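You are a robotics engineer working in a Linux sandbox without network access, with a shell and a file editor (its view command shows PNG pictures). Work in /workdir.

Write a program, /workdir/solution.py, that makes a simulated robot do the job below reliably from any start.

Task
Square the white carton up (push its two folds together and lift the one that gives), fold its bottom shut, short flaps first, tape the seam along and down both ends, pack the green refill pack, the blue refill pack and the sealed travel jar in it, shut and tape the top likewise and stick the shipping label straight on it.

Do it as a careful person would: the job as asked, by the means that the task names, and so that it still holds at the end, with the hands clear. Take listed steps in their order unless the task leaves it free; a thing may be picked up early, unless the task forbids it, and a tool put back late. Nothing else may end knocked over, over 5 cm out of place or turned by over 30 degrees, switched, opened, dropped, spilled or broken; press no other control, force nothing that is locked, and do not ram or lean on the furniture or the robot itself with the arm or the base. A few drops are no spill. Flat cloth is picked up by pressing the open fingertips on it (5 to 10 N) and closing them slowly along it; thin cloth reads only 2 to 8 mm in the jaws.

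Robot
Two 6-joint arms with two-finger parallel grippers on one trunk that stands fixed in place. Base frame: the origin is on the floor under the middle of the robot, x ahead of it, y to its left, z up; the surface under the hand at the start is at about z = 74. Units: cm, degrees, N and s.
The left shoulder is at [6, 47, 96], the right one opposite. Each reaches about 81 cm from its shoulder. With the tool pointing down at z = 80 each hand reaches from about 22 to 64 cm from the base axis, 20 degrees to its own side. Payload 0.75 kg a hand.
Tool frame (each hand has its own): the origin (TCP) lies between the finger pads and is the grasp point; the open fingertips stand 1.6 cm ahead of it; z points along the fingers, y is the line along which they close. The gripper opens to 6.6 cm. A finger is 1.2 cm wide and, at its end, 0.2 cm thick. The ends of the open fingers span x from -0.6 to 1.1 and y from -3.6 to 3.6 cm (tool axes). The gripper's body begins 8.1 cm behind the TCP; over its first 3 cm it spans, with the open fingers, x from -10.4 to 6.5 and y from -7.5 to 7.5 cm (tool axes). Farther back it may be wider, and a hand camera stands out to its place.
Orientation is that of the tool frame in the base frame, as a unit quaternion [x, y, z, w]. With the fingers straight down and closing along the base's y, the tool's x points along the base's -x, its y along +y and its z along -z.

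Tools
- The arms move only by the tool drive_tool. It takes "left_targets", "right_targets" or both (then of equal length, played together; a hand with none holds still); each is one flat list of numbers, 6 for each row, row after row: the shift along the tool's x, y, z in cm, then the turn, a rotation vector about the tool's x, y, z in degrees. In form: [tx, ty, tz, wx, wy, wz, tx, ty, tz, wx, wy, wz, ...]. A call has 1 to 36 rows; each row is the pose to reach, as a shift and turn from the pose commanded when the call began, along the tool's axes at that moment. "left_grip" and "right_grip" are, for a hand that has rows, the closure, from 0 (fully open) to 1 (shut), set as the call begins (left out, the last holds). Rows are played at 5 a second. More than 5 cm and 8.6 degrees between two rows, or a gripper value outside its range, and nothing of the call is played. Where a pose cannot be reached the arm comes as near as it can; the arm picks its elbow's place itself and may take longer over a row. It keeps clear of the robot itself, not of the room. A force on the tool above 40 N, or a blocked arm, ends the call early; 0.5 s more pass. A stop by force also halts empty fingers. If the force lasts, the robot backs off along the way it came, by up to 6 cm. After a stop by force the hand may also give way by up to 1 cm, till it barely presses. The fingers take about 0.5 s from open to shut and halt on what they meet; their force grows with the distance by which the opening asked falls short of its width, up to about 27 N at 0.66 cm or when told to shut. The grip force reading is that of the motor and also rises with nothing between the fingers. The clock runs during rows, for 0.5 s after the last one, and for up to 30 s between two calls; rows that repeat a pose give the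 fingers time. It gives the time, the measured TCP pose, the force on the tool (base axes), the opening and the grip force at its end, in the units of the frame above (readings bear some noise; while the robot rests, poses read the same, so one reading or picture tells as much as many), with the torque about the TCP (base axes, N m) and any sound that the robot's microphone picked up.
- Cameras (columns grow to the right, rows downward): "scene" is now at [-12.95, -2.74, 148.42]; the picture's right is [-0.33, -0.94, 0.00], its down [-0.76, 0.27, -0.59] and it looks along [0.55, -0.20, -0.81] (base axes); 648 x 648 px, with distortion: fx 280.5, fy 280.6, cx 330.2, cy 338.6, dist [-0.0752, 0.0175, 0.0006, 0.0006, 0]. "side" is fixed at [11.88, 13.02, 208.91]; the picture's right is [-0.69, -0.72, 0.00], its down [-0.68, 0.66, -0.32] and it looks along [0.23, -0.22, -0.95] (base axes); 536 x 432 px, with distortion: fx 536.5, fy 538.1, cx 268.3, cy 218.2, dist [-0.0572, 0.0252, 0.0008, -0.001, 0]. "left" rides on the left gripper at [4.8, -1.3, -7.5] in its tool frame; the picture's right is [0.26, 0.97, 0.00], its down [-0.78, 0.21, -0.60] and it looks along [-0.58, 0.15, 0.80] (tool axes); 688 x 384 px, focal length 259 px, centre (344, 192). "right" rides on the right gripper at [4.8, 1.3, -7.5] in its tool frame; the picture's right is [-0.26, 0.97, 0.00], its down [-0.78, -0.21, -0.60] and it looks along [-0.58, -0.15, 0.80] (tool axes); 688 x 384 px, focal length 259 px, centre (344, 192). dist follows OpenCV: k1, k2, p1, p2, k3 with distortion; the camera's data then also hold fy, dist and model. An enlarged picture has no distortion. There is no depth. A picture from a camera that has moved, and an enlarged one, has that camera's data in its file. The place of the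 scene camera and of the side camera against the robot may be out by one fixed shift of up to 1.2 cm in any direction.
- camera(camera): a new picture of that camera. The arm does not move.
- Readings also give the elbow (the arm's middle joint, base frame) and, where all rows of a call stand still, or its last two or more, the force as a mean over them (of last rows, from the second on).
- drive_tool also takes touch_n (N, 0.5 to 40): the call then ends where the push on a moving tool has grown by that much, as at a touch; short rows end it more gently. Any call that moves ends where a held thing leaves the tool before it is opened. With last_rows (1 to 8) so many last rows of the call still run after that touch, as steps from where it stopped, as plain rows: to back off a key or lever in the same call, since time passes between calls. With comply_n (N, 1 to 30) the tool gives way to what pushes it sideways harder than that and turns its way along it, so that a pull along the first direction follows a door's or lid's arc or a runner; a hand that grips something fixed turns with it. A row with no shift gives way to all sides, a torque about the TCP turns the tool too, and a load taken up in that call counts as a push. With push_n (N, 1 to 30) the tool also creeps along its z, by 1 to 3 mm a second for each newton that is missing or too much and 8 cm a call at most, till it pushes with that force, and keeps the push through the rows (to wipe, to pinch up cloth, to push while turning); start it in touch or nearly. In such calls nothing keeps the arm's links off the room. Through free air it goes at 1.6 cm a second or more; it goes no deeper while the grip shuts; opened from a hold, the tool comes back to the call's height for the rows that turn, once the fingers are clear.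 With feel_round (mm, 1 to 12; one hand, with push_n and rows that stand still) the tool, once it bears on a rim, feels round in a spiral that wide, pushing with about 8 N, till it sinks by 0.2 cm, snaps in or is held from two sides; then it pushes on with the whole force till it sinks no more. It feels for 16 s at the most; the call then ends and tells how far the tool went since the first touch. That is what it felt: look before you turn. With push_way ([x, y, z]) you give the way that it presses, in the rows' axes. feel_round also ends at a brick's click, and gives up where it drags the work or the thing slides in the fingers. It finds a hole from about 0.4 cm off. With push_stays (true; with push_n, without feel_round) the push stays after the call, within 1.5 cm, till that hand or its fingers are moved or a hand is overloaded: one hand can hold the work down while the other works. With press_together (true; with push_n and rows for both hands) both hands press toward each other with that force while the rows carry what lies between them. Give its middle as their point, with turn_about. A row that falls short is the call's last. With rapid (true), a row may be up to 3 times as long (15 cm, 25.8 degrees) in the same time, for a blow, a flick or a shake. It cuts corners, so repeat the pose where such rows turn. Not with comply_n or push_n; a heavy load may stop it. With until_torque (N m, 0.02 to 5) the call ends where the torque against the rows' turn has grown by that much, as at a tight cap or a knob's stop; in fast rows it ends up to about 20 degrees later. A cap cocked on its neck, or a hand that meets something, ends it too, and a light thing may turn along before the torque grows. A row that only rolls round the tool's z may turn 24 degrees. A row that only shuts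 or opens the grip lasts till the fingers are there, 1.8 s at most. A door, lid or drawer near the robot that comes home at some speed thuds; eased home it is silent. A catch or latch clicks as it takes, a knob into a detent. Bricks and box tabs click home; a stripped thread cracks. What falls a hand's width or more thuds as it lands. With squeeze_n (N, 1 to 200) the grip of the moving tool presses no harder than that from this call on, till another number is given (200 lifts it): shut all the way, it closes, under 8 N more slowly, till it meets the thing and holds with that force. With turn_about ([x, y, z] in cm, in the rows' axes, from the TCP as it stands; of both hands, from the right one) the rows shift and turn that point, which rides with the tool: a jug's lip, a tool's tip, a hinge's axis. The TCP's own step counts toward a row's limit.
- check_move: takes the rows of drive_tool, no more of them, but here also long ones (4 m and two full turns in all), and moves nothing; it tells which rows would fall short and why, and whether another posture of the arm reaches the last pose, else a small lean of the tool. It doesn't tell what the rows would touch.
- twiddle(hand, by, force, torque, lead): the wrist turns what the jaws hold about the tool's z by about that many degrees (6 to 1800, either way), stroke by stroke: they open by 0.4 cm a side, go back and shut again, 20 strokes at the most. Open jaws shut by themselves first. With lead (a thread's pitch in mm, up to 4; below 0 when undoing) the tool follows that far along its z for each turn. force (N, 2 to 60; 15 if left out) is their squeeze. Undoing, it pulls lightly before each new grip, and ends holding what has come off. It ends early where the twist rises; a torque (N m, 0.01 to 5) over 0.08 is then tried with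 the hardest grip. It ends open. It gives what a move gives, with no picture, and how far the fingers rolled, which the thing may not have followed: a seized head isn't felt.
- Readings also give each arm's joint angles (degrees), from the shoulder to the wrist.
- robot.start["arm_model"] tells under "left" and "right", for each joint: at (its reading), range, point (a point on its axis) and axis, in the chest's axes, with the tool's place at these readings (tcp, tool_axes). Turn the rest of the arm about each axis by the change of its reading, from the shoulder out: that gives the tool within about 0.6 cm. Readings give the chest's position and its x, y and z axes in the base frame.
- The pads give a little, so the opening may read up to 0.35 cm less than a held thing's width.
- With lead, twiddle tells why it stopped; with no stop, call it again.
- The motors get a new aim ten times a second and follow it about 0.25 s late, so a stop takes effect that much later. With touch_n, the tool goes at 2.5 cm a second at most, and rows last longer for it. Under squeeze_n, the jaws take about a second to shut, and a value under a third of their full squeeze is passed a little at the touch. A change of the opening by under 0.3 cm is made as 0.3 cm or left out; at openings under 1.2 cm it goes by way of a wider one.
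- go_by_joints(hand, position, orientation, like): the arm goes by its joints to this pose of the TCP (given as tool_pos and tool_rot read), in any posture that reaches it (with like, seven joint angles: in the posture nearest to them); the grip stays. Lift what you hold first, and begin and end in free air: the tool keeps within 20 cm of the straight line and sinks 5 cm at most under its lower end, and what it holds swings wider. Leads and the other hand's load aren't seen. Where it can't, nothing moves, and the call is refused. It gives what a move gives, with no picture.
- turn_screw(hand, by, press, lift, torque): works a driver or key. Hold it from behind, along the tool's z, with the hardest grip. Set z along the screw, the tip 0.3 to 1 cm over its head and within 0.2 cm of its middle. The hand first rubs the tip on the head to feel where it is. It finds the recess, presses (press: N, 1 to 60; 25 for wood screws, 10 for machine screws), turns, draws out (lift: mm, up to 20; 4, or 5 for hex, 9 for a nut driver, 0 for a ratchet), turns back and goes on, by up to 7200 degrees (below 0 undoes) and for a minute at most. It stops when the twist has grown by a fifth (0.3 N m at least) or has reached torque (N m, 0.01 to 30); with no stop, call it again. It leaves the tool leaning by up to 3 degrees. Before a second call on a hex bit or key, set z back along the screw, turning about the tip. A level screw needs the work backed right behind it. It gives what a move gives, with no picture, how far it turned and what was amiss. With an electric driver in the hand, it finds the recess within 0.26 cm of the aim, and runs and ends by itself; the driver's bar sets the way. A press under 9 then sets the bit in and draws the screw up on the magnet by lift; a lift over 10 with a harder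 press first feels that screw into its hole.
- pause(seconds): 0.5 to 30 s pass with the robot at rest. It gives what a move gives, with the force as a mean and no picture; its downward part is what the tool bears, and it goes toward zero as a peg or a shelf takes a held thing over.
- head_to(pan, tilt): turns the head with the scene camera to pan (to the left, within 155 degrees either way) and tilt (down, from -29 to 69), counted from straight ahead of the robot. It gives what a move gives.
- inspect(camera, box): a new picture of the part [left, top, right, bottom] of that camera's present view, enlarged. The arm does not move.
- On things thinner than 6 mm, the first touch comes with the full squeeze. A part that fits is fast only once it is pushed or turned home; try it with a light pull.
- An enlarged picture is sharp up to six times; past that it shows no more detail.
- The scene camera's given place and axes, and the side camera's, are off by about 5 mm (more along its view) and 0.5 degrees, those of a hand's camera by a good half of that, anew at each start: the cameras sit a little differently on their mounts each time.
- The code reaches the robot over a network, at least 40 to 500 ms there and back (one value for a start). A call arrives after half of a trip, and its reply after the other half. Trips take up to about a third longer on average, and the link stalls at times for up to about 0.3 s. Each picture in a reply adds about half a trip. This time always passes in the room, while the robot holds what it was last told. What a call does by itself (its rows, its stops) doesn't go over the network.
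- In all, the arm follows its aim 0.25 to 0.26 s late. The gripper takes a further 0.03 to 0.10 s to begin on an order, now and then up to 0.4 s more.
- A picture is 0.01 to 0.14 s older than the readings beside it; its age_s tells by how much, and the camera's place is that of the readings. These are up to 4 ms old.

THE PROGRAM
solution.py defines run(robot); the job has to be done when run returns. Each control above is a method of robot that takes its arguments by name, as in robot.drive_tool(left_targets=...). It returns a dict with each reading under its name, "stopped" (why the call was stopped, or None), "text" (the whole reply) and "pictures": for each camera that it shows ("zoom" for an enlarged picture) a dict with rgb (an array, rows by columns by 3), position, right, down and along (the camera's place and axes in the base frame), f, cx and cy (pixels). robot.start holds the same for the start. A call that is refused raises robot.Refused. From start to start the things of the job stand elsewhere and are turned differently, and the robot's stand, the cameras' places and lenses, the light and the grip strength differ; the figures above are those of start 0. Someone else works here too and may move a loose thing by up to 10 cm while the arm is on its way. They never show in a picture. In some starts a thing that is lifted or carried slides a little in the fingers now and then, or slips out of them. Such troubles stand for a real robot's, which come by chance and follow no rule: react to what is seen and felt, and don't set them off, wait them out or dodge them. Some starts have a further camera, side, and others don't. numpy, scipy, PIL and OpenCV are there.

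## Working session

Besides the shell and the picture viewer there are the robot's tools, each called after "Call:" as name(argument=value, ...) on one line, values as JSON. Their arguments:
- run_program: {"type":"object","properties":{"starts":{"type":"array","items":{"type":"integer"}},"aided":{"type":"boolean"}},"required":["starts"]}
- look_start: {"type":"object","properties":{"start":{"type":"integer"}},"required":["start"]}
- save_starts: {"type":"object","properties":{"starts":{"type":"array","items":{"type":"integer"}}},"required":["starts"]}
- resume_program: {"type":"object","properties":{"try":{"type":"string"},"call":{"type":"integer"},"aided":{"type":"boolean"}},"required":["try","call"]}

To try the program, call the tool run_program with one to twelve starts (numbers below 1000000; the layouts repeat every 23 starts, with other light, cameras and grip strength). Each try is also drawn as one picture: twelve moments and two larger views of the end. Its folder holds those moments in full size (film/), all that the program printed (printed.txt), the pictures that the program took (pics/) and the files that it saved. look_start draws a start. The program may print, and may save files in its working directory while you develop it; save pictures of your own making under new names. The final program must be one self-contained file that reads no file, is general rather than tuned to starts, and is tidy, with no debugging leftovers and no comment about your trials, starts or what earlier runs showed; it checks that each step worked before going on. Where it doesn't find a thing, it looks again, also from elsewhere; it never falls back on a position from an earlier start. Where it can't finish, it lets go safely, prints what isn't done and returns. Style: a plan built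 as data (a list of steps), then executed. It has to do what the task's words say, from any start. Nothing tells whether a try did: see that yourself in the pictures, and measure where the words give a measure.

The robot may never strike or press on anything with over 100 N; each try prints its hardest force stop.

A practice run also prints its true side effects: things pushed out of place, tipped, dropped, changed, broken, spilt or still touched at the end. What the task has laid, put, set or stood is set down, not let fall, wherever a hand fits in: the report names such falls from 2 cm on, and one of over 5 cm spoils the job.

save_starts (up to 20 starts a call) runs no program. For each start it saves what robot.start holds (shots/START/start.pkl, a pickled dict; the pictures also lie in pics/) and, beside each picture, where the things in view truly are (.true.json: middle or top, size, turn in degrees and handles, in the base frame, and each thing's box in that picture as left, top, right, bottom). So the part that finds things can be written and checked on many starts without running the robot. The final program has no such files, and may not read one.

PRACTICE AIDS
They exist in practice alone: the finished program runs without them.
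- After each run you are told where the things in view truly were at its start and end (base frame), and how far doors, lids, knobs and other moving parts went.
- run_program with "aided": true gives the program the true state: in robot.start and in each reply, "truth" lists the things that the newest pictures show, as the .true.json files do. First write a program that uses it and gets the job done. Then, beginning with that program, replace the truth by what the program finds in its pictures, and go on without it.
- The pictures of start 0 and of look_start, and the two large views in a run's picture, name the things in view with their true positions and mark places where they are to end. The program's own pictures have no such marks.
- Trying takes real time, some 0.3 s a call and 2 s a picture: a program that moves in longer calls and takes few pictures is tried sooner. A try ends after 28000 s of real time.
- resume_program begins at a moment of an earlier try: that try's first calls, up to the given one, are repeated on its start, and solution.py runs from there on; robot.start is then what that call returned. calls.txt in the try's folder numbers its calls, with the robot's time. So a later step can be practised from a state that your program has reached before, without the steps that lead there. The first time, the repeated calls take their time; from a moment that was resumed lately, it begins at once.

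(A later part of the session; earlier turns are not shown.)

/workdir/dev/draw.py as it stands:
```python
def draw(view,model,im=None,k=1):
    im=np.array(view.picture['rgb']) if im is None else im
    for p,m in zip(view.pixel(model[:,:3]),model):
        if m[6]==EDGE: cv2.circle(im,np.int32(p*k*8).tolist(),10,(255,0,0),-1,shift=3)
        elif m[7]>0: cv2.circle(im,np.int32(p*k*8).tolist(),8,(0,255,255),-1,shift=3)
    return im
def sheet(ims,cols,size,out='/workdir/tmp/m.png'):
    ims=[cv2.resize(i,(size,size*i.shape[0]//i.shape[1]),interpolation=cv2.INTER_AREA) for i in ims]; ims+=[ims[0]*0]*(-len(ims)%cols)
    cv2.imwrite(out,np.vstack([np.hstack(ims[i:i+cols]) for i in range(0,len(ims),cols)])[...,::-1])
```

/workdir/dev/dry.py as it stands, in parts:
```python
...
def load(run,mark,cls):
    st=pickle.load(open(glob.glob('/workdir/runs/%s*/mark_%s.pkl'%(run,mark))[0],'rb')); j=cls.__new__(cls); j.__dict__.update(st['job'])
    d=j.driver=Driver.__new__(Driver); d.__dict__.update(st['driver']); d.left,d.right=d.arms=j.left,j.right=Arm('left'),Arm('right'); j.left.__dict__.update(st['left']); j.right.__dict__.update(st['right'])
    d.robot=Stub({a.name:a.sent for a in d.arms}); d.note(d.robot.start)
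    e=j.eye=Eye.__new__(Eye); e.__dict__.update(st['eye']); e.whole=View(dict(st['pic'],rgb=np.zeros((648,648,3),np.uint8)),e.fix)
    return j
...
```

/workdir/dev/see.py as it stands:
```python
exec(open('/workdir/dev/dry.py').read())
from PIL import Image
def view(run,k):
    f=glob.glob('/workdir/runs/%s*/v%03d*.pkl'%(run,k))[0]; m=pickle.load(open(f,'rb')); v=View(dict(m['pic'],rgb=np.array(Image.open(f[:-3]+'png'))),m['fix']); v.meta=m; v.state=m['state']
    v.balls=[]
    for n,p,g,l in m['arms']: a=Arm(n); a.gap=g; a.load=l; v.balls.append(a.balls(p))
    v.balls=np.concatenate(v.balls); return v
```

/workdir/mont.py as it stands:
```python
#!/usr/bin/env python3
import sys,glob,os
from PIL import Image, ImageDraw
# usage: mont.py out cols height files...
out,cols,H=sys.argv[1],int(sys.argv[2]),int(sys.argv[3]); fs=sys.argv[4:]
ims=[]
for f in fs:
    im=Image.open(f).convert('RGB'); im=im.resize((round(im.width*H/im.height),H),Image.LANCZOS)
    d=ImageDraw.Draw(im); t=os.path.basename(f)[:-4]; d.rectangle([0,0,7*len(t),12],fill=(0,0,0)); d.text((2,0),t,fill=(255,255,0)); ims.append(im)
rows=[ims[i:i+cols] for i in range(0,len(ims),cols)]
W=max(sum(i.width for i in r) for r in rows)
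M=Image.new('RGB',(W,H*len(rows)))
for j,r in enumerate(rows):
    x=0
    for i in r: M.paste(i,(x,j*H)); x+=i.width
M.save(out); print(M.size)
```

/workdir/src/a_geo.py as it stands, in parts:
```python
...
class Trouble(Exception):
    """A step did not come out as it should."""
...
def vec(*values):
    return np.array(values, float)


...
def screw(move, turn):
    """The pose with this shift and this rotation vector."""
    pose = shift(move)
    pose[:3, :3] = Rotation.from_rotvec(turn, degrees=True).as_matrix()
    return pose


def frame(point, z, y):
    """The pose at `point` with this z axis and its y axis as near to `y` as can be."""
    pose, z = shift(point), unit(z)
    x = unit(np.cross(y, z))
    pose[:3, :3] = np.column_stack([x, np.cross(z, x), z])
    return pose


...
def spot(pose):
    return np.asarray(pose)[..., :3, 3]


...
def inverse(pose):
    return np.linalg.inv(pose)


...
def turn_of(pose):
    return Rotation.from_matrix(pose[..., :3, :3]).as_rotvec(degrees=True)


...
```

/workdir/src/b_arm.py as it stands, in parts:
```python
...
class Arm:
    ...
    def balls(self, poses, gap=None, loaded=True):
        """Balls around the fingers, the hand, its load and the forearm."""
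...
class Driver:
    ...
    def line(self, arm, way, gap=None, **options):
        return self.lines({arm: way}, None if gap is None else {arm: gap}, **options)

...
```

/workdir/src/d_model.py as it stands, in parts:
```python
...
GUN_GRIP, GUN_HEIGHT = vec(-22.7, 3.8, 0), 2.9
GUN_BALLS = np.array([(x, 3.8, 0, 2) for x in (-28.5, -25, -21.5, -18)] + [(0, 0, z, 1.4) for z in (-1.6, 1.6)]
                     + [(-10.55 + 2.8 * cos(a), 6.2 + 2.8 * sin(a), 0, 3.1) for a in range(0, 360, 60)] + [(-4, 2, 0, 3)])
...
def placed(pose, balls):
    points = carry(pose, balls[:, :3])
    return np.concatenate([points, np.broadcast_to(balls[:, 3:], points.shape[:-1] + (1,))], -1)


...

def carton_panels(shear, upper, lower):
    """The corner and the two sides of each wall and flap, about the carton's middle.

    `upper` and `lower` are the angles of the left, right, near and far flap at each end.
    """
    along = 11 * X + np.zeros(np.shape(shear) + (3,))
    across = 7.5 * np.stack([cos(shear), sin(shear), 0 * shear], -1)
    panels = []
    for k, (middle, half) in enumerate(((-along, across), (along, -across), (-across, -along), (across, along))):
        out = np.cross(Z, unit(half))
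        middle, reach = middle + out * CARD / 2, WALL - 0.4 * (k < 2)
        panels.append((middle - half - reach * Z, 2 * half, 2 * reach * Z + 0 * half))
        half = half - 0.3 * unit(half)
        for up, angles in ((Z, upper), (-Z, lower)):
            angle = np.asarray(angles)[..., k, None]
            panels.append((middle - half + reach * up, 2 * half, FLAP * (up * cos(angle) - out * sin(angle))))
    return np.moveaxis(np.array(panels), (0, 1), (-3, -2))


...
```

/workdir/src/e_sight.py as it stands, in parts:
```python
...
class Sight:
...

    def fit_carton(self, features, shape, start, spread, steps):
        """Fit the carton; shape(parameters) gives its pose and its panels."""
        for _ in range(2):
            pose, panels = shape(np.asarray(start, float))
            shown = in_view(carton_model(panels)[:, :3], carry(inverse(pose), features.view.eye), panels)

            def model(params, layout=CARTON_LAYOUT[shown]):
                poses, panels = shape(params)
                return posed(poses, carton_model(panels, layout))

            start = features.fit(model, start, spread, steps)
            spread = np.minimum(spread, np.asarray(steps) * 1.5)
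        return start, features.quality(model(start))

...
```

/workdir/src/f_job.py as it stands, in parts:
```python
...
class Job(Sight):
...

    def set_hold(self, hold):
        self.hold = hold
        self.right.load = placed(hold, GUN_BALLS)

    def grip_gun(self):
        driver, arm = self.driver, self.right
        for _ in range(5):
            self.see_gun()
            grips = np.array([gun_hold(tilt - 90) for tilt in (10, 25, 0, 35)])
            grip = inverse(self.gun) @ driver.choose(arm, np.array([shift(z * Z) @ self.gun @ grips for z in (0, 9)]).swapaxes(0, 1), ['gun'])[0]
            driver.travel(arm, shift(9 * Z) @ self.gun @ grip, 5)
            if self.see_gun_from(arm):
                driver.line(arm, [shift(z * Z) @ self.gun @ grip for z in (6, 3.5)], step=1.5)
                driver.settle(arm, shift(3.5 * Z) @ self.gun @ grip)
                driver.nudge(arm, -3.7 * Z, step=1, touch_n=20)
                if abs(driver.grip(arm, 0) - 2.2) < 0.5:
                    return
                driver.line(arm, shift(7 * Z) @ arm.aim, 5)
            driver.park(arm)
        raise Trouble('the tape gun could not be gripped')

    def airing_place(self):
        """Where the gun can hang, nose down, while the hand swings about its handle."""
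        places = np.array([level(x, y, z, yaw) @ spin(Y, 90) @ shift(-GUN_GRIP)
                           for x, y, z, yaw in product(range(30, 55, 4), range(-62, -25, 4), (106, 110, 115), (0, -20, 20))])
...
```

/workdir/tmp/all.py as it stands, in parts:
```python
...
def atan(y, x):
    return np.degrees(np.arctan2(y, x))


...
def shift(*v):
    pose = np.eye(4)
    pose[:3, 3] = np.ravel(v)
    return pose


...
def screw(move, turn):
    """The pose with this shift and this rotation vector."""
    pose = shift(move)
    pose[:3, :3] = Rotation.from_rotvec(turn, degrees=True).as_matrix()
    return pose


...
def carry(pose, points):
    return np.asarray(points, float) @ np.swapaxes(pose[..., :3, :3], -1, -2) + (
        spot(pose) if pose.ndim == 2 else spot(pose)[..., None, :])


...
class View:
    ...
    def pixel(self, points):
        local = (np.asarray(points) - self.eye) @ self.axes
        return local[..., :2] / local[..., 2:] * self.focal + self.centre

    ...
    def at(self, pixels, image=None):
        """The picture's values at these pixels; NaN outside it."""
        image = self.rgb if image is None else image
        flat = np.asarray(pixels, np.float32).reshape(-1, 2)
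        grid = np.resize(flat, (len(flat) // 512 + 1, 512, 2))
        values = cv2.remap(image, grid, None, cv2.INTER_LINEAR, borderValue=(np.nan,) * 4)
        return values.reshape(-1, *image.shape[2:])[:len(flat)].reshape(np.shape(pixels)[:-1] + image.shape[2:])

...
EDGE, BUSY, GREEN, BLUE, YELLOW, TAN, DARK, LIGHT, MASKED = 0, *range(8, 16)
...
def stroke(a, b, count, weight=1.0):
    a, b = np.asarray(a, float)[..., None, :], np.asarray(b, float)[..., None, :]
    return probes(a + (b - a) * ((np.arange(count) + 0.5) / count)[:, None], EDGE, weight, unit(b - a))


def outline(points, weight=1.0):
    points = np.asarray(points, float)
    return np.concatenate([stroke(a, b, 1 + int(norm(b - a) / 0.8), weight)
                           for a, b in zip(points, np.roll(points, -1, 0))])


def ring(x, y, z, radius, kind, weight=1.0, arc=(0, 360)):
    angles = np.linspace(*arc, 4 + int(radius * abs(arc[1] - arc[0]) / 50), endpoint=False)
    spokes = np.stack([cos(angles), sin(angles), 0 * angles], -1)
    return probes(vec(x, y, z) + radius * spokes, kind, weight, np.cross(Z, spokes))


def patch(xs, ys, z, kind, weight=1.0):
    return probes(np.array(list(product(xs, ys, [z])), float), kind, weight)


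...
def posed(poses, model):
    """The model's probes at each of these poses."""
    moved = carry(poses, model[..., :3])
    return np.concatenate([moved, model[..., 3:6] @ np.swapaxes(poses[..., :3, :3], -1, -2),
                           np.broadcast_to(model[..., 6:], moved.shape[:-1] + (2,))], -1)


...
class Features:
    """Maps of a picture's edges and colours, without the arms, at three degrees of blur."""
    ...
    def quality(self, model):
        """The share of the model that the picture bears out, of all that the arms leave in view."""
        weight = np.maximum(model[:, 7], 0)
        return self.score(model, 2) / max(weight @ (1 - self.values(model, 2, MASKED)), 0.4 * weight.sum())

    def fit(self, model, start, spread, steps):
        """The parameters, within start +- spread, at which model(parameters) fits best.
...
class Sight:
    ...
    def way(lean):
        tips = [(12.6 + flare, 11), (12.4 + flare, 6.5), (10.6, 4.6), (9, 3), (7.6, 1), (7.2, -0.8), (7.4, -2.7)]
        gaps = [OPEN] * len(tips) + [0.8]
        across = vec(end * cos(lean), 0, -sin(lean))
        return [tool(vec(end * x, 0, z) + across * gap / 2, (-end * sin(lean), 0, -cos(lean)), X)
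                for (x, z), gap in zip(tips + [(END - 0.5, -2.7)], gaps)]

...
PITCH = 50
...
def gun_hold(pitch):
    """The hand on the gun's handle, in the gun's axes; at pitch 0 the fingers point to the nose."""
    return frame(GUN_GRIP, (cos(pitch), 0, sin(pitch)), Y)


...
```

Call:
resume_program(try="runs/100_start12", call=197, aided=true)

```text
start 12: the program ran to its end; ended at 535 s after 64 calls; force stops 0; side effects: order box back bottom is still touched; order gun is still touched; order box front bottom is still touched; picture: runs/101_start12/film.png
truly, at the start (base frame, cm): white carton middle [40.0, -12.5, 74.2], turned -90.0 degrees; refill pack middle [26.2, 9.2, 76.0], turned 78.0 degrees; white carton inside top [34.5, -12.5, 81.8], turned -90.0 degrees; refill pack middle [37.0, 10.0, 76.0], turned -93.0 degrees; sealed travel jar middle [27.2, 27.3, 79.1], turned 106.0 degrees; shipping label middle [50.0, 14.0, 81.5], turned -90.0 degrees; white carton left bottom flap middle [30.5, -9.0, 74.8], turned to 0.0 degrees (shut 90.0, open 0.0); white carton left wall middle [40.0, -9.0, 74.8], turned to 2.0 degrees (shut 90.0, open 0.0); white carton front bottom flap middle [30.1, -12.5, 74.2], turned to 0.0 degrees (shut 90.0, open 0.0); white carton left top flap middle [49.5, -9.0, 74.8], turned to 0.0 degrees (shut 90.0, open 0.0); white carton front top flap middle [49.9, -12.5, 74.2], turned to 0.0 degrees (shut 90.0, open 0.0); white carton back bottom flap middle [30.1, -27.5, 75.1], turned to 0.0 degrees (shut 90.0, open 0.0); white carton back wall middle [40.0, -27.5, 75.1], turned to 178.0 degrees (shut 90.0, open 0.0); white carton back top flap middle [49.9, -27.5, 75.1], turned to 0.0 degrees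 (shut 90.0, open 0.0); label feeder middle [52.6, 14.0, 77.7], turned -90.0 degrees
truly, at the end (base frame, cm): white carton middle [22.5, -11.9, 87.4], turned -95.0 degrees; refill pack middle [60.8, 37.8, 76.0], turned 0.0 degrees; white carton inside top [30.1, -12.5, 93.0], turned -95.0 degrees; refill pack middle [43.3, 37.7, 76.0], turned -179.0 degrees; sealed travel jar middle [27.2, 27.3, 79.1], turned 106.0 degrees; shipping label middle [50.0, 14.0, 81.5], turned -90.0 degrees; white carton back bottom flap middle [33.9, -13.0, 93.8], turned to 88.1 degrees (shut 90.0, open 0.0); white carton left bottom flap middle [30.7, -5.2, 92.4], turned to 102.0 degrees (shut 90.0, open 0.0); white carton front bottom flap middle [26.2, -12.2, 94.0], turned to 83.3 degrees (shut 90.0, open 0.0); white carton back wall middle [37.8, -13.3, 87.6], turned to 90.5 degrees (shut 90.0, open 0.0); white carton right bottom flap middle [29.5, -20.1, 92.2], turned to 104.9 degrees (shut 90.0, open 0.0); white carton left wall middle [31.1, -1.5, 87.5], turned to 89.5 degrees (shut 90.0, open 0.0); blue tape gun middle [31.5, 4.6, 101.5], turned 54.0 degrees; white carton right wall middle [29.3, -23.8, 87.5], turned to 89.5 degrees (shut 90.0, open 0.0); white carton left top flap middle [31.3, -1.5, 78.0], turned to 1.1 degrees (shut 90.0, open 0.0); white carton front top flap middle [23.7, -12.0, 77.7], turned to 15.4 degrees (shut 90.0, open 0.0)
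truly, parts that move: white carton left bottom flap turns from 90 (shut) to 0 (open) degrees: 0 at the start, 0 to 172 on the way, 102 at the end; white carton left wall turns from 90 (shut) to 0 (open) degrees: 2 at the start, 2 to 89.8 on the way, 89.5 at the end; white carton front bottom flap turns from 90 (shut) to 0 (open) degrees: 0 at the start, -1.4 to 83.3 on the way, 83.3 at the end; white carton left top flap turns from 90 (shut) to 0 (open) degrees: 0 at the start, 0 to 1.2 on the way, 1.1 at the end; white carton front top flap turns from 90 (shut) to 0 (open) degrees: 0 at the start, -1.9 to 17.7 on the way, 15.4 at the end; white carton back bottom flap turns from 90 (shut) to 0 (open) degrees: 0 at the start, -1.4 to 91.2 on the way, 88.1 at the end; white carton back wall turns from 90 (shut) to 0 (open) degrees: 178 at the start, 90.2 to 178 on the way, 90.5 at the end; white carton back top flap turns from 90 (shut) to 0 (open) degrees: 0 at the start, -6.1 to 11.5 on the way, -4.4 at the end
   v19 top (30.1 -12.7 93.7 y-95) sh 90 [98. 98.  5. 85.] q 0.70 true (30.6 -12.7 y-95) z 93.6 tilt 0 sh 90 bbf=91 fbf=1 lbf=102 rbf=104
   v20 top (32.2 -12.9 93.7 y-95) sh 90 [98. 98.  8. 88.] q 0.76 true (32.6 -12.8 y-95) z 93.6 tilt 1 sh 90 bbf=91 fbf=5 lbf=102 rbf=105
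   v21 top (29.6 -12.6 93.7 y-95) sh 90 [98. 98. 88. 88.] q 0.49 true (30.0 -12.6 y-95) z 93.5 tilt 1 sh 89 bbf=87 fbf=82 lbf=102 rbf=105
#7 fold_long_flaps done: call 220 t=476 cpu 4 margin 2.4
     [222] r tip [42.8  6.3 -9.1] err [0.2 0.2 0.3] F [0.5 0.  4.5] w 5.0 
   v22 hand gun (55.6 -54.8 76.9 y11) -> (56.2 -54.8 76.9 y12) q 0.86 true (55.5 -55.7 76.9 y10)
     [226] r tip [ 43.    7.1 -14.6] err [0.  0.3 0.3] F [0.2 2.  4.8] w 5.0 
     [227] r tip [ 43.    6.9 -14.9] err [0.  0.4 0.3] F [0.  2.3 5.1] w 5.0 
     [228] r tip [ 43.    6.8 -18.6] err [0.1 0.4 0.3] F [-0.4  1.4  4.8] w 5.0 
     [229] r tip [ 43.1   6.9 -18.7] err [0.1 0.4 0.3] F [1.  1.8 8.7] w 2.2 
     [230] r tip [35.5 27.2 10. ] err [ 0.3 -0.3 -0.6] F [ -0.8 -11.7  -8.5] w 2.2 
   v23 hang grip [-23.8   3.7   2.4] pitch -5 off -1.0 1.7 | roller [ 36.1  35.7 -10.9] lean 10 tilt 24.0 yaw -24.1
     [234] r tip [34.6 28.7 10.5] err [-0.1  0.1 -1. ] F [ 1.   8.6 -2.1] w 2.2 
   v24 swung grip [-24.2   3.7   1.3] pitch 46 off -0.6 -1.2 | roller [ 35.1  37.3 -11.2] lean 10 tilt 25.0 yaw -21.2
     [238] r tip [35.  27.9 10.2] err [ 0.2 -0.4 -0.8] F [-1.8 -9.3 -7.2] w 2.2 
   v25 back grip [-24.3   3.8   1.4] pitch 46 off -0.6 -3.2 | roller [ 39.2  28.4 -12.8] lean 1 tilt 3.1 yaw -21.7
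#8 take_gun done: call 241 t=509 cpu 3 margin 2.4
   v26 at grip [-24.5   3.5   1.5] pitch 45 off -0.9 0.5 | roller [16.8  0.4  2.7] lean 33 tilt 2.8 yaw -3.3
   v27 at grip [-25.2   3.5   1.5] pitch 42 off -4.8 2.5 | roller [7.9 1.7 2.5] lean 29 tilt 6.0 yaw -3.4
   v28 at grip [-25.2   3.6   1.5] pitch 42 off -4.6 0.7 | roller [-14.3   1.5  -1.3] lean 13 tilt 3.9 yaw -3.1
   v29 at grip [-25.2   3.5   1.3] pitch 43 off -5.0 -0.5 | roller [-13.    1.4  -6.4] lean 5 tilt 3.1 yaw -2.3
#9 show done: call 261 t=533 cpu 2 margin 2.4
```

```bash
cd /workdir && ls runs/101_start12 && python3 mont.py tmp/m.png 3 560 runs/101_start12/v023*.png runs/101_start12/v025*.png runs/101_start12/v026*.png runs/101_start12/v027*.png runs/101_start12/v028*.png runs/101_start12/v029*.png
```

```text
calls.txt
film
film.png
log.pkl
mark_7.pkl
mark_8.pkl
mark_9.pkl
pics
printed.txt
solution.py
v019_top.pkl
v019_top.png
v020_top.pkl
v020_top.png
v021_top.pkl
v021_top.png
v022_hand.pkl
v022_hand.png
v023_hang.pkl
v023_hang.png
v024_swung.pkl
v024_swung.png
v025_back.pkl
v025_back.png
v026_at.pkl
v026_at.png
v027_at.pkl
v027_at.png
v028_at.pkl
v028_at.png
v029_at.pkl
v029_at.png
(1680, 1120)
```

View /workdir/tmp/m.png

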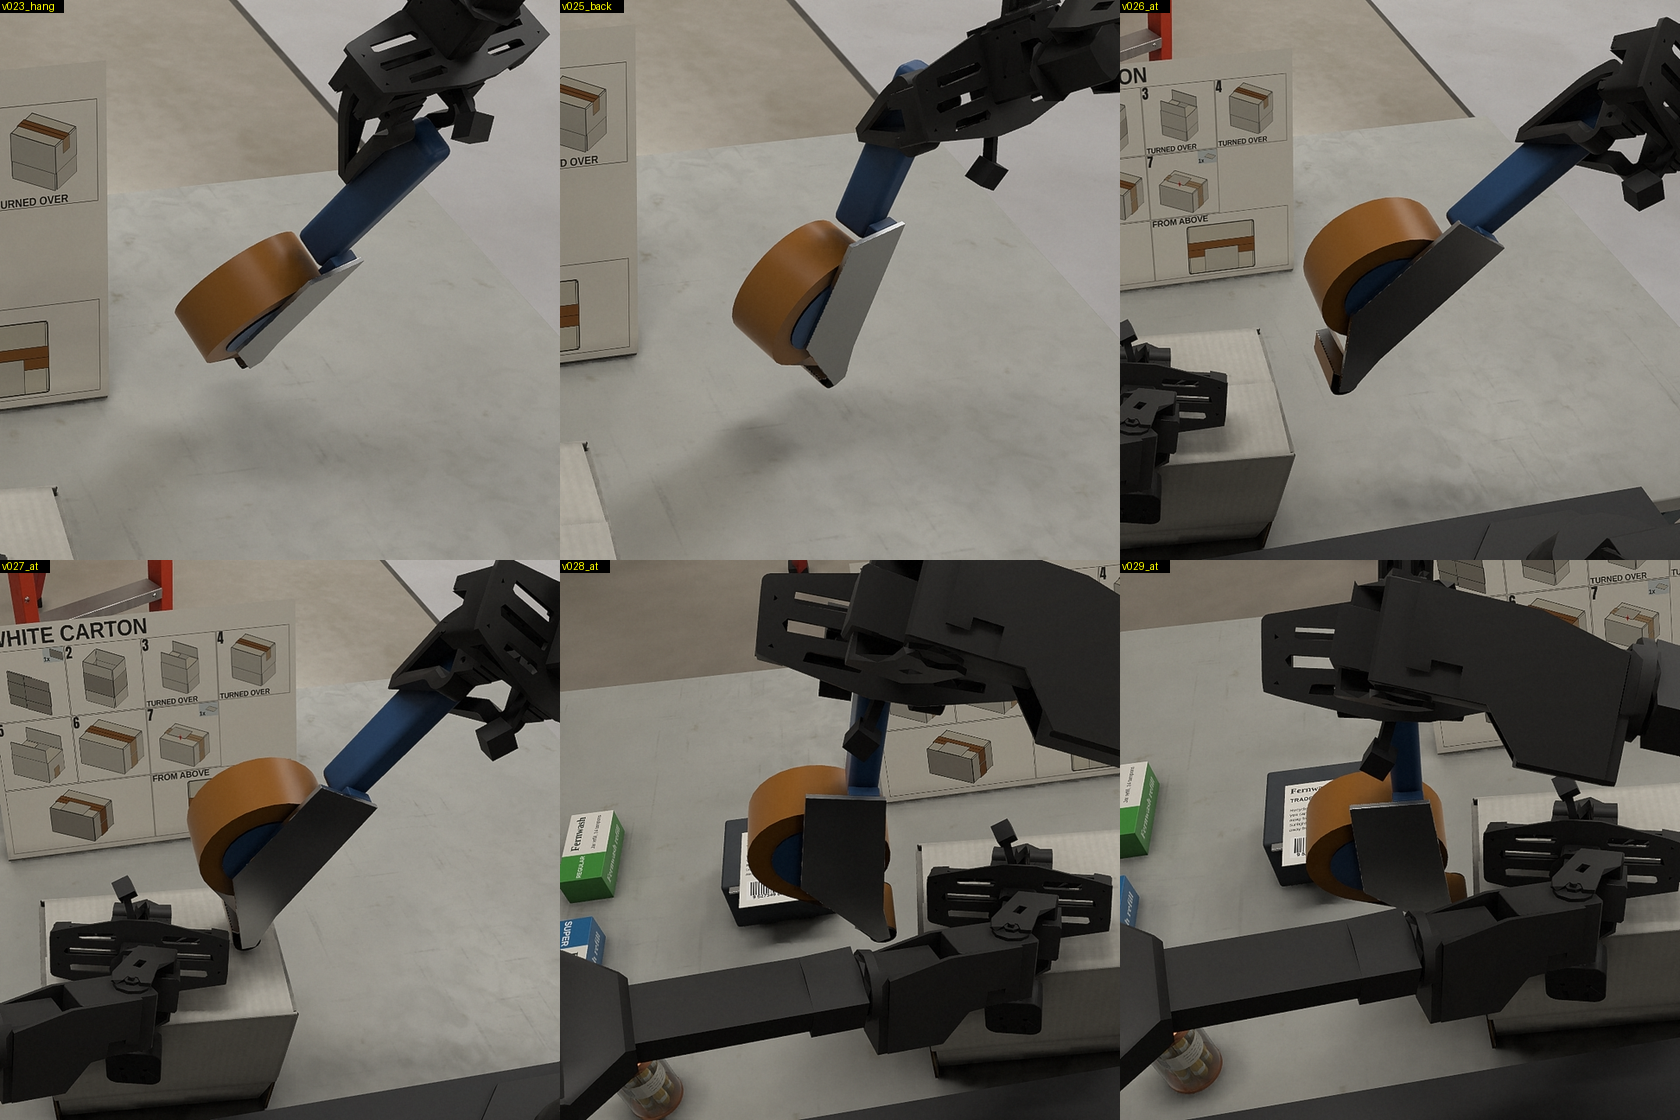

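```bash
cd /workdir && cat > tmp/g1.py <<'E'
exec(open('/workdir/dev/see.py').read())
ims=[]
for k in (25,26,27,28):
    v=view('101',k); G=v.state['truegun']
    # rectify onto plate plane
    s=22; xs=np.arange(-32,4,1/s); ys=np.arange(-3,13,1/s)
    g=np.dstack(np.broadcast_arrays(xs[None,:],ys[:,None],-2.9))
    im=np.nan_to_num(v.at(v.pixel(carry(G,g)))).clip(0,255).astype(np.uint8).copy()
    im=(255*(im/255.)**0.6).astype(np.uint8)
    for x in range(-32,4,2): cv2.line(im,((x+32)*s,0),((x+32)*s,8 if x%10 else 25),(255,0,0),1); 
    for x in range(-32,4,2):
        for y in range(-2,13,2): cv2.circle(im,((x+32)*s,(y+3)*s),2 if x or y else 4,(255,0,0) if x%10 or y%10 else (0,255,0),-1)
    ims.append(im)
sheet(ims,2,792)
E
python3 tmp/g1.py
```

```text
(no output)
```

View /workdir/tmp/m.png

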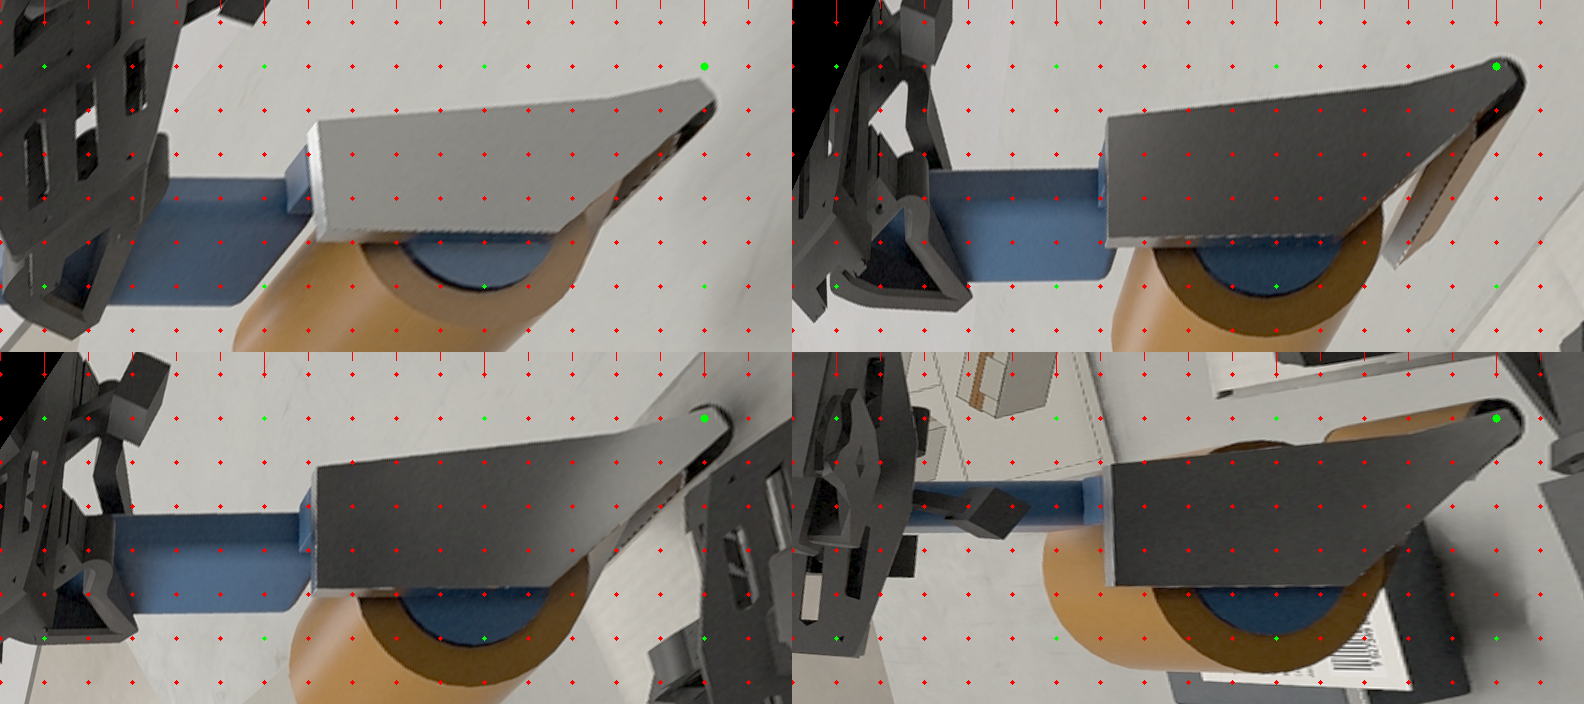

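```bash
cd /workdir && cat > tmp/g2.py <<'E'
exec(open('/workdir/dev/see.py').read())
from scipy.optimize import minimize
j=load('101',8,Dry)
V=[view('101',k) for k in (23,24,25,26,27,28,29)]
F=[Features(v,carry(v.state['truegun'],(-9,4,0)),v.balls[v.balls[:,3]>0][np.r_[0:21]],j.white) for v in V]
def M(p):
    z=p[0]; pts=np.c_[p[1:13].reshape(6,2),[z]*6]
    e=[stroke(pts[i],pts[(i+1)%6],n) for i,n in enumerate((6,13,12,0,5,15)) if n]
    return np.concatenate(e+[ring(p[13],p[14],p[15],p[16],EDGE,1,(22,160)),ring(p[13],p[14],p[15],p[17],EDGE,1,(30,152))])
p0=np.array([-3.1,-17.5,2.2,-17.5,7.6,-6.9,7.6,0.7,0.8,0,-0.45,-4.5,1.0,-10.4,6.3,-2.45,5.4,3.8])
def sc(f,m):
    px=f.view.pixel(m[:,:3]); way=f.view.pixel(m[:,:3]+.2*m[:,3:6])-px; k=(np.rint(atan(way[:,1],way[:,0])/22.5)%8).astype(int)
    from scipy.ndimage import map_coordinates
    return map_coordinates(f.fm,[k,px[:,1],px[:,0]],order=1).mean()/255
for f in F: f.fm=np.float32(f.maps[2][:8])*.7+.3*np.float32(f.maps[1][:8])
G=[v.state['truegun'] for v in V]; D=np.zeros((len(V),6)); p=p0.copy()
def pose(i,d): return G[i]@shift(-9,4,0)@screw(d[:3],d[3:]*6)@shift(9,-4,0)
for it in range(4):
    for i in range(len(V)):
        D[i]=minimize(lambda d:-sc(F[i],posed(pose(i,d),M(p)))+0.05*(d**2).sum(),D[i],method='Powell',options=dict(xtol=.01,ftol=1e-4,direc=np.eye(6)*.1)).x
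    Gs=[pose(i,D[i]) for i in range(len(V))]
    r=minimize(lambda q:-np.mean([sc(F[i],posed(Gs[i],M(q))) for i in range(2,len(V))])+0.003*((q-p0)**2).sum(),p,method='Powell',options=dict(xtol=.01,ftol=1e-4,direc=np.eye(len(p))*.05)); p=r.x
    print(-r.fun,np.round(p,2).tolist())
np.set_printoptions(precision=2); print(D)
sheet([draw(v,posed(g,M(p))) for v,g in zip(V,Gs)][1:],3,560)
E
time python3 tmp/g2.py
```

```text
0.6761161883500544 [-3.12, -17.53, 2.17, -17.69, 7.69, -7.24, 7.87, 0.68, 0.85, 0.06, -0.24, -4.58, 1.01, -10.33, 6.29, -2.51, 5.43, 3.69]
0.7453051484582267 [-3.11, -17.62, 2.17, -17.67, 7.69, -7.34, 7.92, 0.71, 0.89, -0.03, -0.23, -4.46, 0.98, -10.32, 6.27, -2.53, 5.45, 3.69]
0.7501050757436578 [-3.1, -17.67, 2.19, -17.67, 7.71, -7.29, 7.88, 0.66, 0.94, -0.02, -0.23, -4.43, 0.96, -10.31, 6.27, -2.55, 5.45, 3.69]
0.751474771770719 [-3.09, -17.67, 2.19, -17.67, 7.71, -7.28, 7.88, 0.65, 0.95, -0.01, -0.22, -4.44, 0.96, -10.3, 6.27, -2.56, 5.44, 3.69]
[[ 0.24  0.32  0.09  0.05 -0.02  0.03]
 [ 0.15  0.34  0.04 -0.37  0.02  0.06]
 [ 0.2   0.33  0.21 -0.65 -0.06  0.01]
 [ 0.08  0.16  0.09 -0.11  0.1  -0.02]
 [-0.07  0.12 -0.02 -0.03  0.02 -0.11]
 [ 0.03 -0.06 -0.05 -0.3   0.03 -0.09]
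 [ 0.13 -0.04 -0.15 -0.35  0.06 -0.01]]
real	0m8.630s
user	0m8.287s
sys	0m0.528s
```

View /workdir/tmp/m.png

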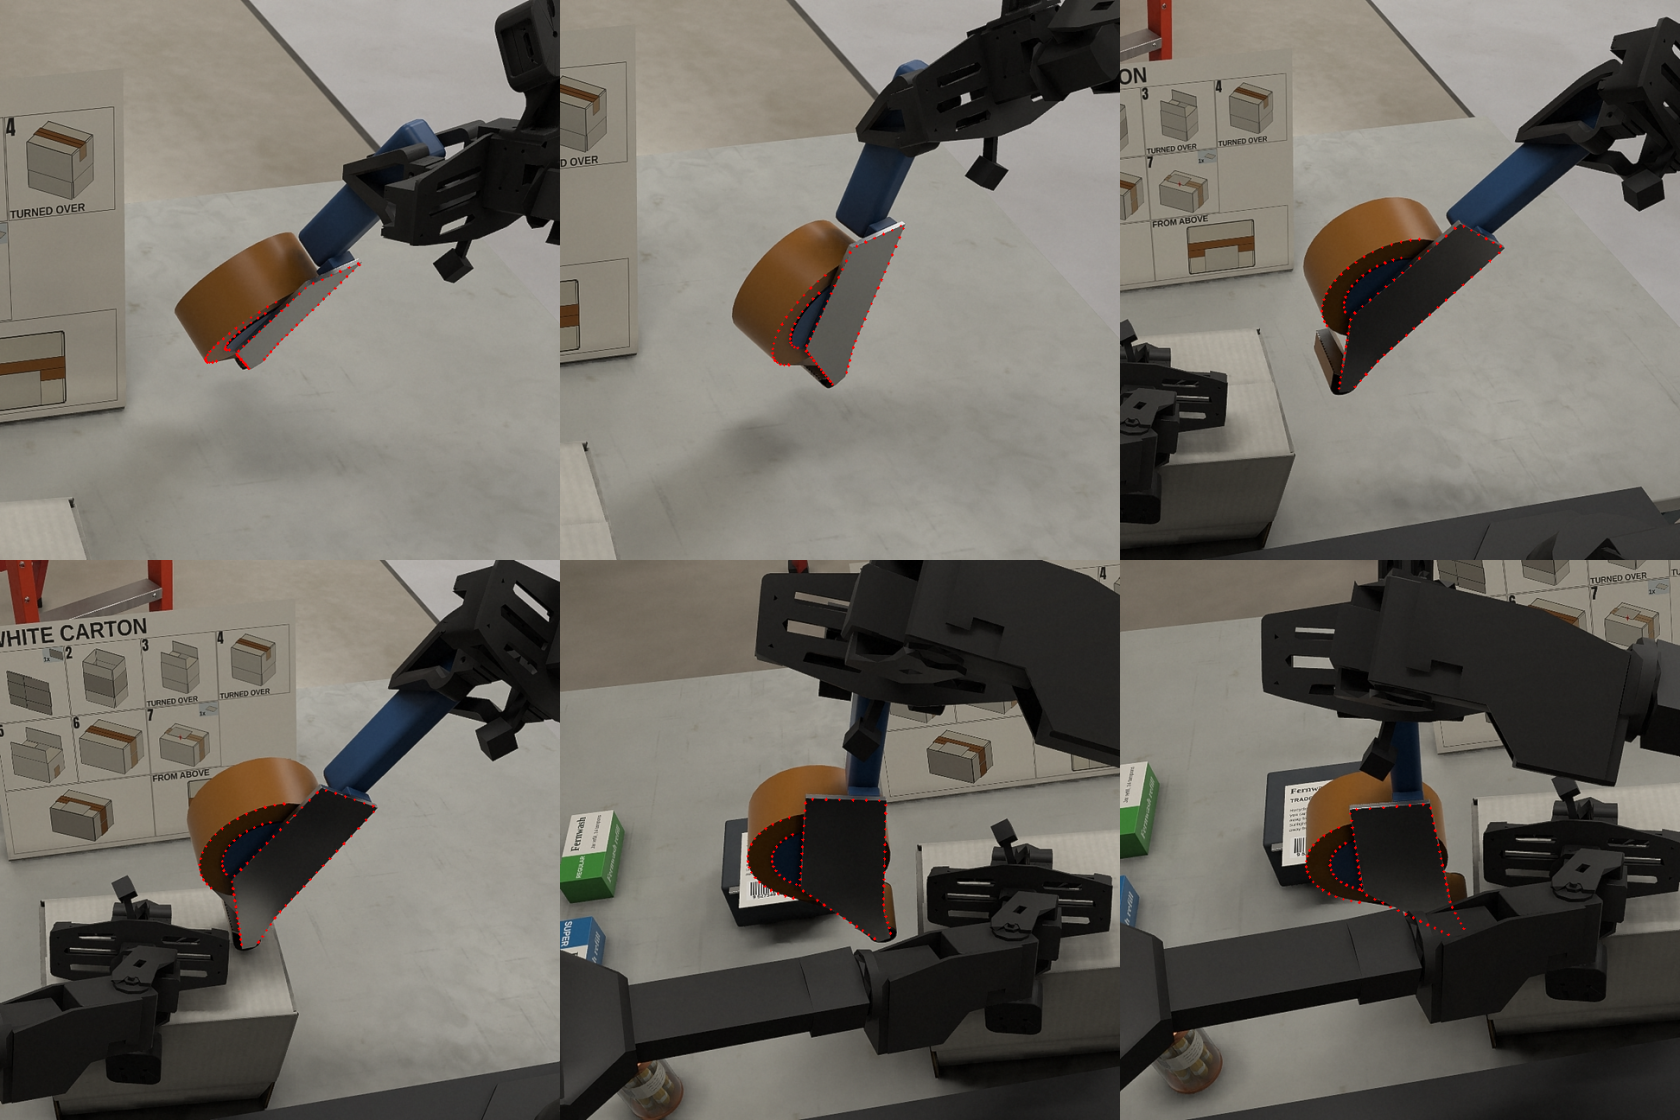

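```bash
cd /workdir && python3 - <<'E'
import re
s=open('src/d_model.py').read()
s=s.replace('''

def carton_panels(''','''HELD_GUN_MODEL = np.concatenate([
    outline([(x, y, -3.1) for x, y in ((-17.55, 2.25), (-17.55, 7.75), (-7.2, 7.9), (0.7, 1), (0.1, -0.2), (-4.35, 1))]),
    ring(-10.25, 6.35, -2.55, 5.45, EDGE, 1.5, (22, 160)), ring(-10.25, 6.35, -2.55, 3.7, EDGE, 1, (30, 152)),
    ring(-10.25, 6.35, 2.5, 5.45, EDGE, 1, (100, 170)), ring(-10.25, 6.35, 0, 5.45, TAN, 1, (110, 170)),
    ring(-10.25, 6.35, -2.55, 4.6, TAN, 0.7, (30, 152)), patch((-21, -20, -19), (3.4, 4.2), -1.5, BLUE)])


def carton_panels(''',1)
open('src/d_model.py','w').write(s)
s=open('src/a_geo.py').read()
s=s.replace('''    pose = shift(move)
    pose[:3, :3] = Rotation.from_rotvec(turn, degrees=True).as_matrix()
    return pose''','''    pose = np.eye(4) + np.zeros(np.shape(move)[:-1] + (1, 1))
    pose[..., :3, :3], pose[..., :3, 3] = Rotation.from_rotvec(turn, degrees=True).as_matrix(), move
    return pose''')
open('src/a_geo.py','w').write(s)
s=open('src/e_sight.py').read()
s=s.replace('''    def fit_carton(''','''    def set_hold(self, hold):
        self.hold = hold
        self.driver.right.load = placed(hold, GUN_BALLS)

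    def see_held_gun(self, give=1.0):
        """Finds how the gun sits in the right hand; `give` scales how far it may have slipped."""
        arm = self.driver.right
        gun = arm.pose @ self.hold
        middle = carry(gun, (-10, 5, -2.5))
        features = self.features(middle, 12 + 4 * give)
        sight = frame(middle, middle - features.view.eye, gun[:3, 0])

        def moved(params):
            return sight @ screw(params[..., [0, 1, 3]], params[..., [4, 5, 2]]) @ inverse(sight) @ gun

        found = np.zeros(6)
        for spread in give * vec(4, 4, 14, 4, 10, 6), vec(0.5, 0.5, 2, 2, 5, 4):
            found = features.fit(lambda params: posed(moved(params), HELD_GUN_MODEL), found, spread, (1, 1, 8, 6, 12, 15))
        self.quality = features.quality(posed(moved(found), HELD_GUN_MODEL))
        if self.quality < 0.4:
            raise Trouble('the tape gun is not to be seen in the hand')
        self.set_hold(inverse(arm.pose) @ moved(found))

    def fit_carton(''',1)
open('src/e_sight.py','w').write(s)
s=open('src/f_job.py').read()
s=s.replace('''    def set_hold(self, hold):
        self.hold = hold
        self.right.load = placed(hold, GUN_BALLS)

''','')
open('src/f_job.py','w').write(s)
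E
cat > tmp/g3.py <<'E'
exec(open('/workdir/dev/see.py').read())
j=load('101',8,Job); rng=np.random.default_rng(0)
for k in (25,26,27,28,29):
    v=view('101',k); G=v.state['truegun']; j.eye.look=lambda *a:v
    for a,(n,p,g,l) in zip(j.driver.arms,v.meta['arms']): a.zero=0*a.zero; a.read=p; a.gap=g
    for t in range(3):
        j.set_hold(inverse(gun_hold(PITCH+rng.uniform(-10,6)))); t0=time.time(); g0=j.right.pose@j.hold
        try: j.see_held_gun()
        except Trouble as e: print(e)
        g=j.right.pose@j.hold; T=j.top[:3,:3]
        print(k,'start',(spot(g0)-spot(G))@T,'err',(spot(g)-spot(G))@T,turn_of(inverse(G)@g),'q %.2f t %.1f'%(j.quality,time.time()-t0))
E
python3 tmp/g3.py
```

```text
25 start [-0.1 -0.1  1.6] err [ 1.   2.5 -2.5] [-2.8  0.4  1. ] q 0.83 t 0.5
25 start [-1.1  2.   1.7] err [ 0.9  2.3 -2.1] [-3.  -0.   0.1] q 0.83 t 0.4
25 start [-1.7  3.3  1.8] err [-0.1  0.9 -0.8] [-3.7  0.2  0.5] q 0.81 t 0.4
26 start [0.7 3.3 1.7] err [ 0.2  0.6 -0.9] [0.6 1.1 0.6] q 0.85 t 0.4
26 start [ 1.1 -1.7  1.6] err [ 0.1  0.4 -0.6] [-0.4  1.2  0.6] q 0.84 t 0.4
26 start [ 1.2 -2.3  1.7] err [ 0.   0.3 -0.6] [0.4 1.4 1.2] q 0.85 t 0.4
27 start [-0.2 -1.8  2.8] err [ 0.5  0.6 -0.8] [ 1.1  0.6 -0.8] q 0.84 t 0.4
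27 start [-0.1 -2.6  2.8] err [ 0.5  0.8 -1. ] [ 1.8  0.3 -0.4] q 0.84 t 0.4
27 start [-0.2 -1.4  2.8] err [ 0.3  0.4 -0.8] [1.  1.3 0. ] q 0.85 t 0.4
28 start [-0.8 -3.8  2.9] err [ 0.2  0.1 -0.4] [-1.4  1.4 -0.7] q 0.86 t 0.4
28 start [-0.8 -3.1  2.8] err [ 0.1  0.5 -0.8] [-1.6  1.6 -0.4] q 0.86 t 0.4
28 start [-1.2  2.1  2.7] err [ 0.3  0.  -0.2] [-1.6  0.8 -0.9] q 0.84 t 0.4
29 start [-1.3 -3.2  2.6] err [-0.9  1.7 -2.1] [-4.   0.9  2. ] q 0.80 t 0.4
29 start [-1.6  2.   2.5] err [-0.7  1.  -1.6] [-3.   1.2  2.2] q 0.82 t 0.4
29 start [-1.3 -2.4  2.5] err [-1.2  1.8 -2.6] [-4.1  1.6  2.9] q 0.79 t 0.4
```

```bash
cd /workdir && python3 - <<'E'
s=open('src/e_sight.py').read()
a=s.index('    def see_held_gun('); b=s.index('    def fit_carton(')
s=s[:a]+'''    def see_held_gun(self, slip):
        """Finds how the gun sits in the right hand; `slip` is how far it may have slid there.

        Its distance from the camera is that at which its handle lies between the jaws.
        """
        arm = self.driver.right
        gun, grip = arm.pose @ self.hold, spot(inverse(self.hold)) * (X + Z) + GUN_GRIP * Y
        middle = carry(gun, (-10, 5, -2.5))
        features = self.features(middle, 16)
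        sight = frame(middle, middle - features.view.eye, gun[:3, 0])
        ray = sight[:3, 2] @ gun[:3, :3]
        trust = ray / vec(slip, 0.4, slip) ** 2

        def moved(params):
            poses = sight @ screw(params[..., :3] * (X + Y), params[..., [3, 4, 2]]) @ inverse(sight) @ gun
            depth = (spot(inverse(poses) @ arm.pose) - grip) @ trust / (ray @ trust)
            poses[..., :3, 3] += depth[..., None] * sight[:3, 2]
            return poses

        found = np.zeros(5)
        for spread in (4.5, 4.5, 15, 12, 7), (0.5, 0.5, 2, 4, 4):
            found = features.fit(lambda params: posed(moved(params), HELD_GUN_MODEL), found, spread, (1, 1, 8, 12, 15))
        self.quality = features.quality(posed(moved(found), HELD_GUN_MODEL))
        if self.quality < 0.4:
            raise Trouble('the tape gun is not to be seen in the hand')
        self.set_hold(inverse(arm.pose) @ moved(found))

'''+s[b:]
open('src/e_sight.py','w').write(s)
E
cat > tmp/g3.py <<'E'
exec(open('/workdir/dev/see.py').read())
j=load('101',8,Job); rng=np.random.default_rng(0)
for t in range(3):
  j.set_hold(inverse(gun_hold(PITCH+rng.uniform(-10,6)))@shift(rng.normal(size=3)*(X+Z)))
  for k in (25,26,27,28,29)[t>0:]:
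    v=view('101',k); G=v.state['truegun']; j.eye.look=lambda *a:v
    for a,(n,p,g,l) in zip(j.driver.arms,v.meta['arms']): a.zero=0*a.zero; a.read=p; a.gap=g
    t0=time.time(); g0=j.right.pose@j.hold
    try: j.see_held_gun(1.5 if k<28 else 0.4)
    except Trouble as e: print(e)
    g=j.right.pose@j.hold; T=j.top[:3,:3]
    print(k,'start',(spot(g0)-spot(G))@T,'err',(spot(g)-spot(G))@T,turn_of(inverse(G)@g),'q %.2f t %.1f'%(j.quality,time.time()-t0),spot(inverse(j.hold)))
E
python3 tmp/g3.py
```

```text
25 start [-0.2 -0.   1.7] err [-0.3  0.6 -0.4] [-4.1  0.   0.3] q 0.81 t 0.7 [-24.7   3.7   1. ]
26 start [-0.1 -0.  -0.1] err [ 0.   0.3 -0.3] [-1.   1.2  0.1] q 0.82 t 0.5 [-24.8   3.8   0.8]
27 start [-1.1 -1.1  0.9] err [ 0.2  0.2 -0.4] [-0.   1.4 -0.2] q 0.84 t 0.5 [-25.6   3.7   0.8]
28 start [ 0.3  0.2 -0.4] err [ 0.2  0.1 -0.5] [-1.1  1.4 -0.5] q 0.86 t 0.6 [-25.7   3.6   0.9]
29 start [ 0.1  0.2 -0.4] err [-0.4  1.  -0.6] [-4.3 -0.9  1. ] q 0.77 t 0.6 [-25.8   3.6   1. ]
26 start [ 0.8 -0.8  1.3] err [-0.1  0.1 -0.3] [-0.5  1.1  0.6] q 0.84 t 0.5 [-24.8   3.9   0.9]
27 start [-1.2 -1.3  1. ] err [ 0.1  0.1 -0.4] [-0.   1.3 -0.1] q 0.84 t 0.5 [-25.6   3.7   0.9]
28 start [ 0.2  0.2 -0.4] err [ 0.1  0.1 -0.4] [-0.9  1.3 -0.1] q 0.84 t 0.6 [-25.6   3.7   0.9]
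29 start [ 0.1  0.2 -0.4] err [-0.1  0.1 -0.4] [-3.1  1.1  0.2] q 0.84 t 0.6 [-25.6   3.6   1. ]
26 start [1.6 0.1 2.6] err [-0.1  0.  -0.1] [-0.1  0.7  0.7] q 0.83 t 0.5 [-24.7   3.8   1.2]
27 start [-1.2 -1.4  1.1] err [ 0.3  0.3 -0.5] [ 0.3  0.9 -0.8] q 0.83 t 0.5 [-25.6   3.7   0.9]
28 start [ 0.5  0.4 -0.4] err [ 0.2  0.  -0.4] [-0.9  1.4 -0.5] q 0.86 t 0.6 [-25.6   3.6   0.9]
29 start [ 0.2  0.2 -0.4] err [-0.   0.4 -0.5] [-2.6  0.3  0. ] q 0.84 t 0.6 [-25.7   3.5   1. ]
```

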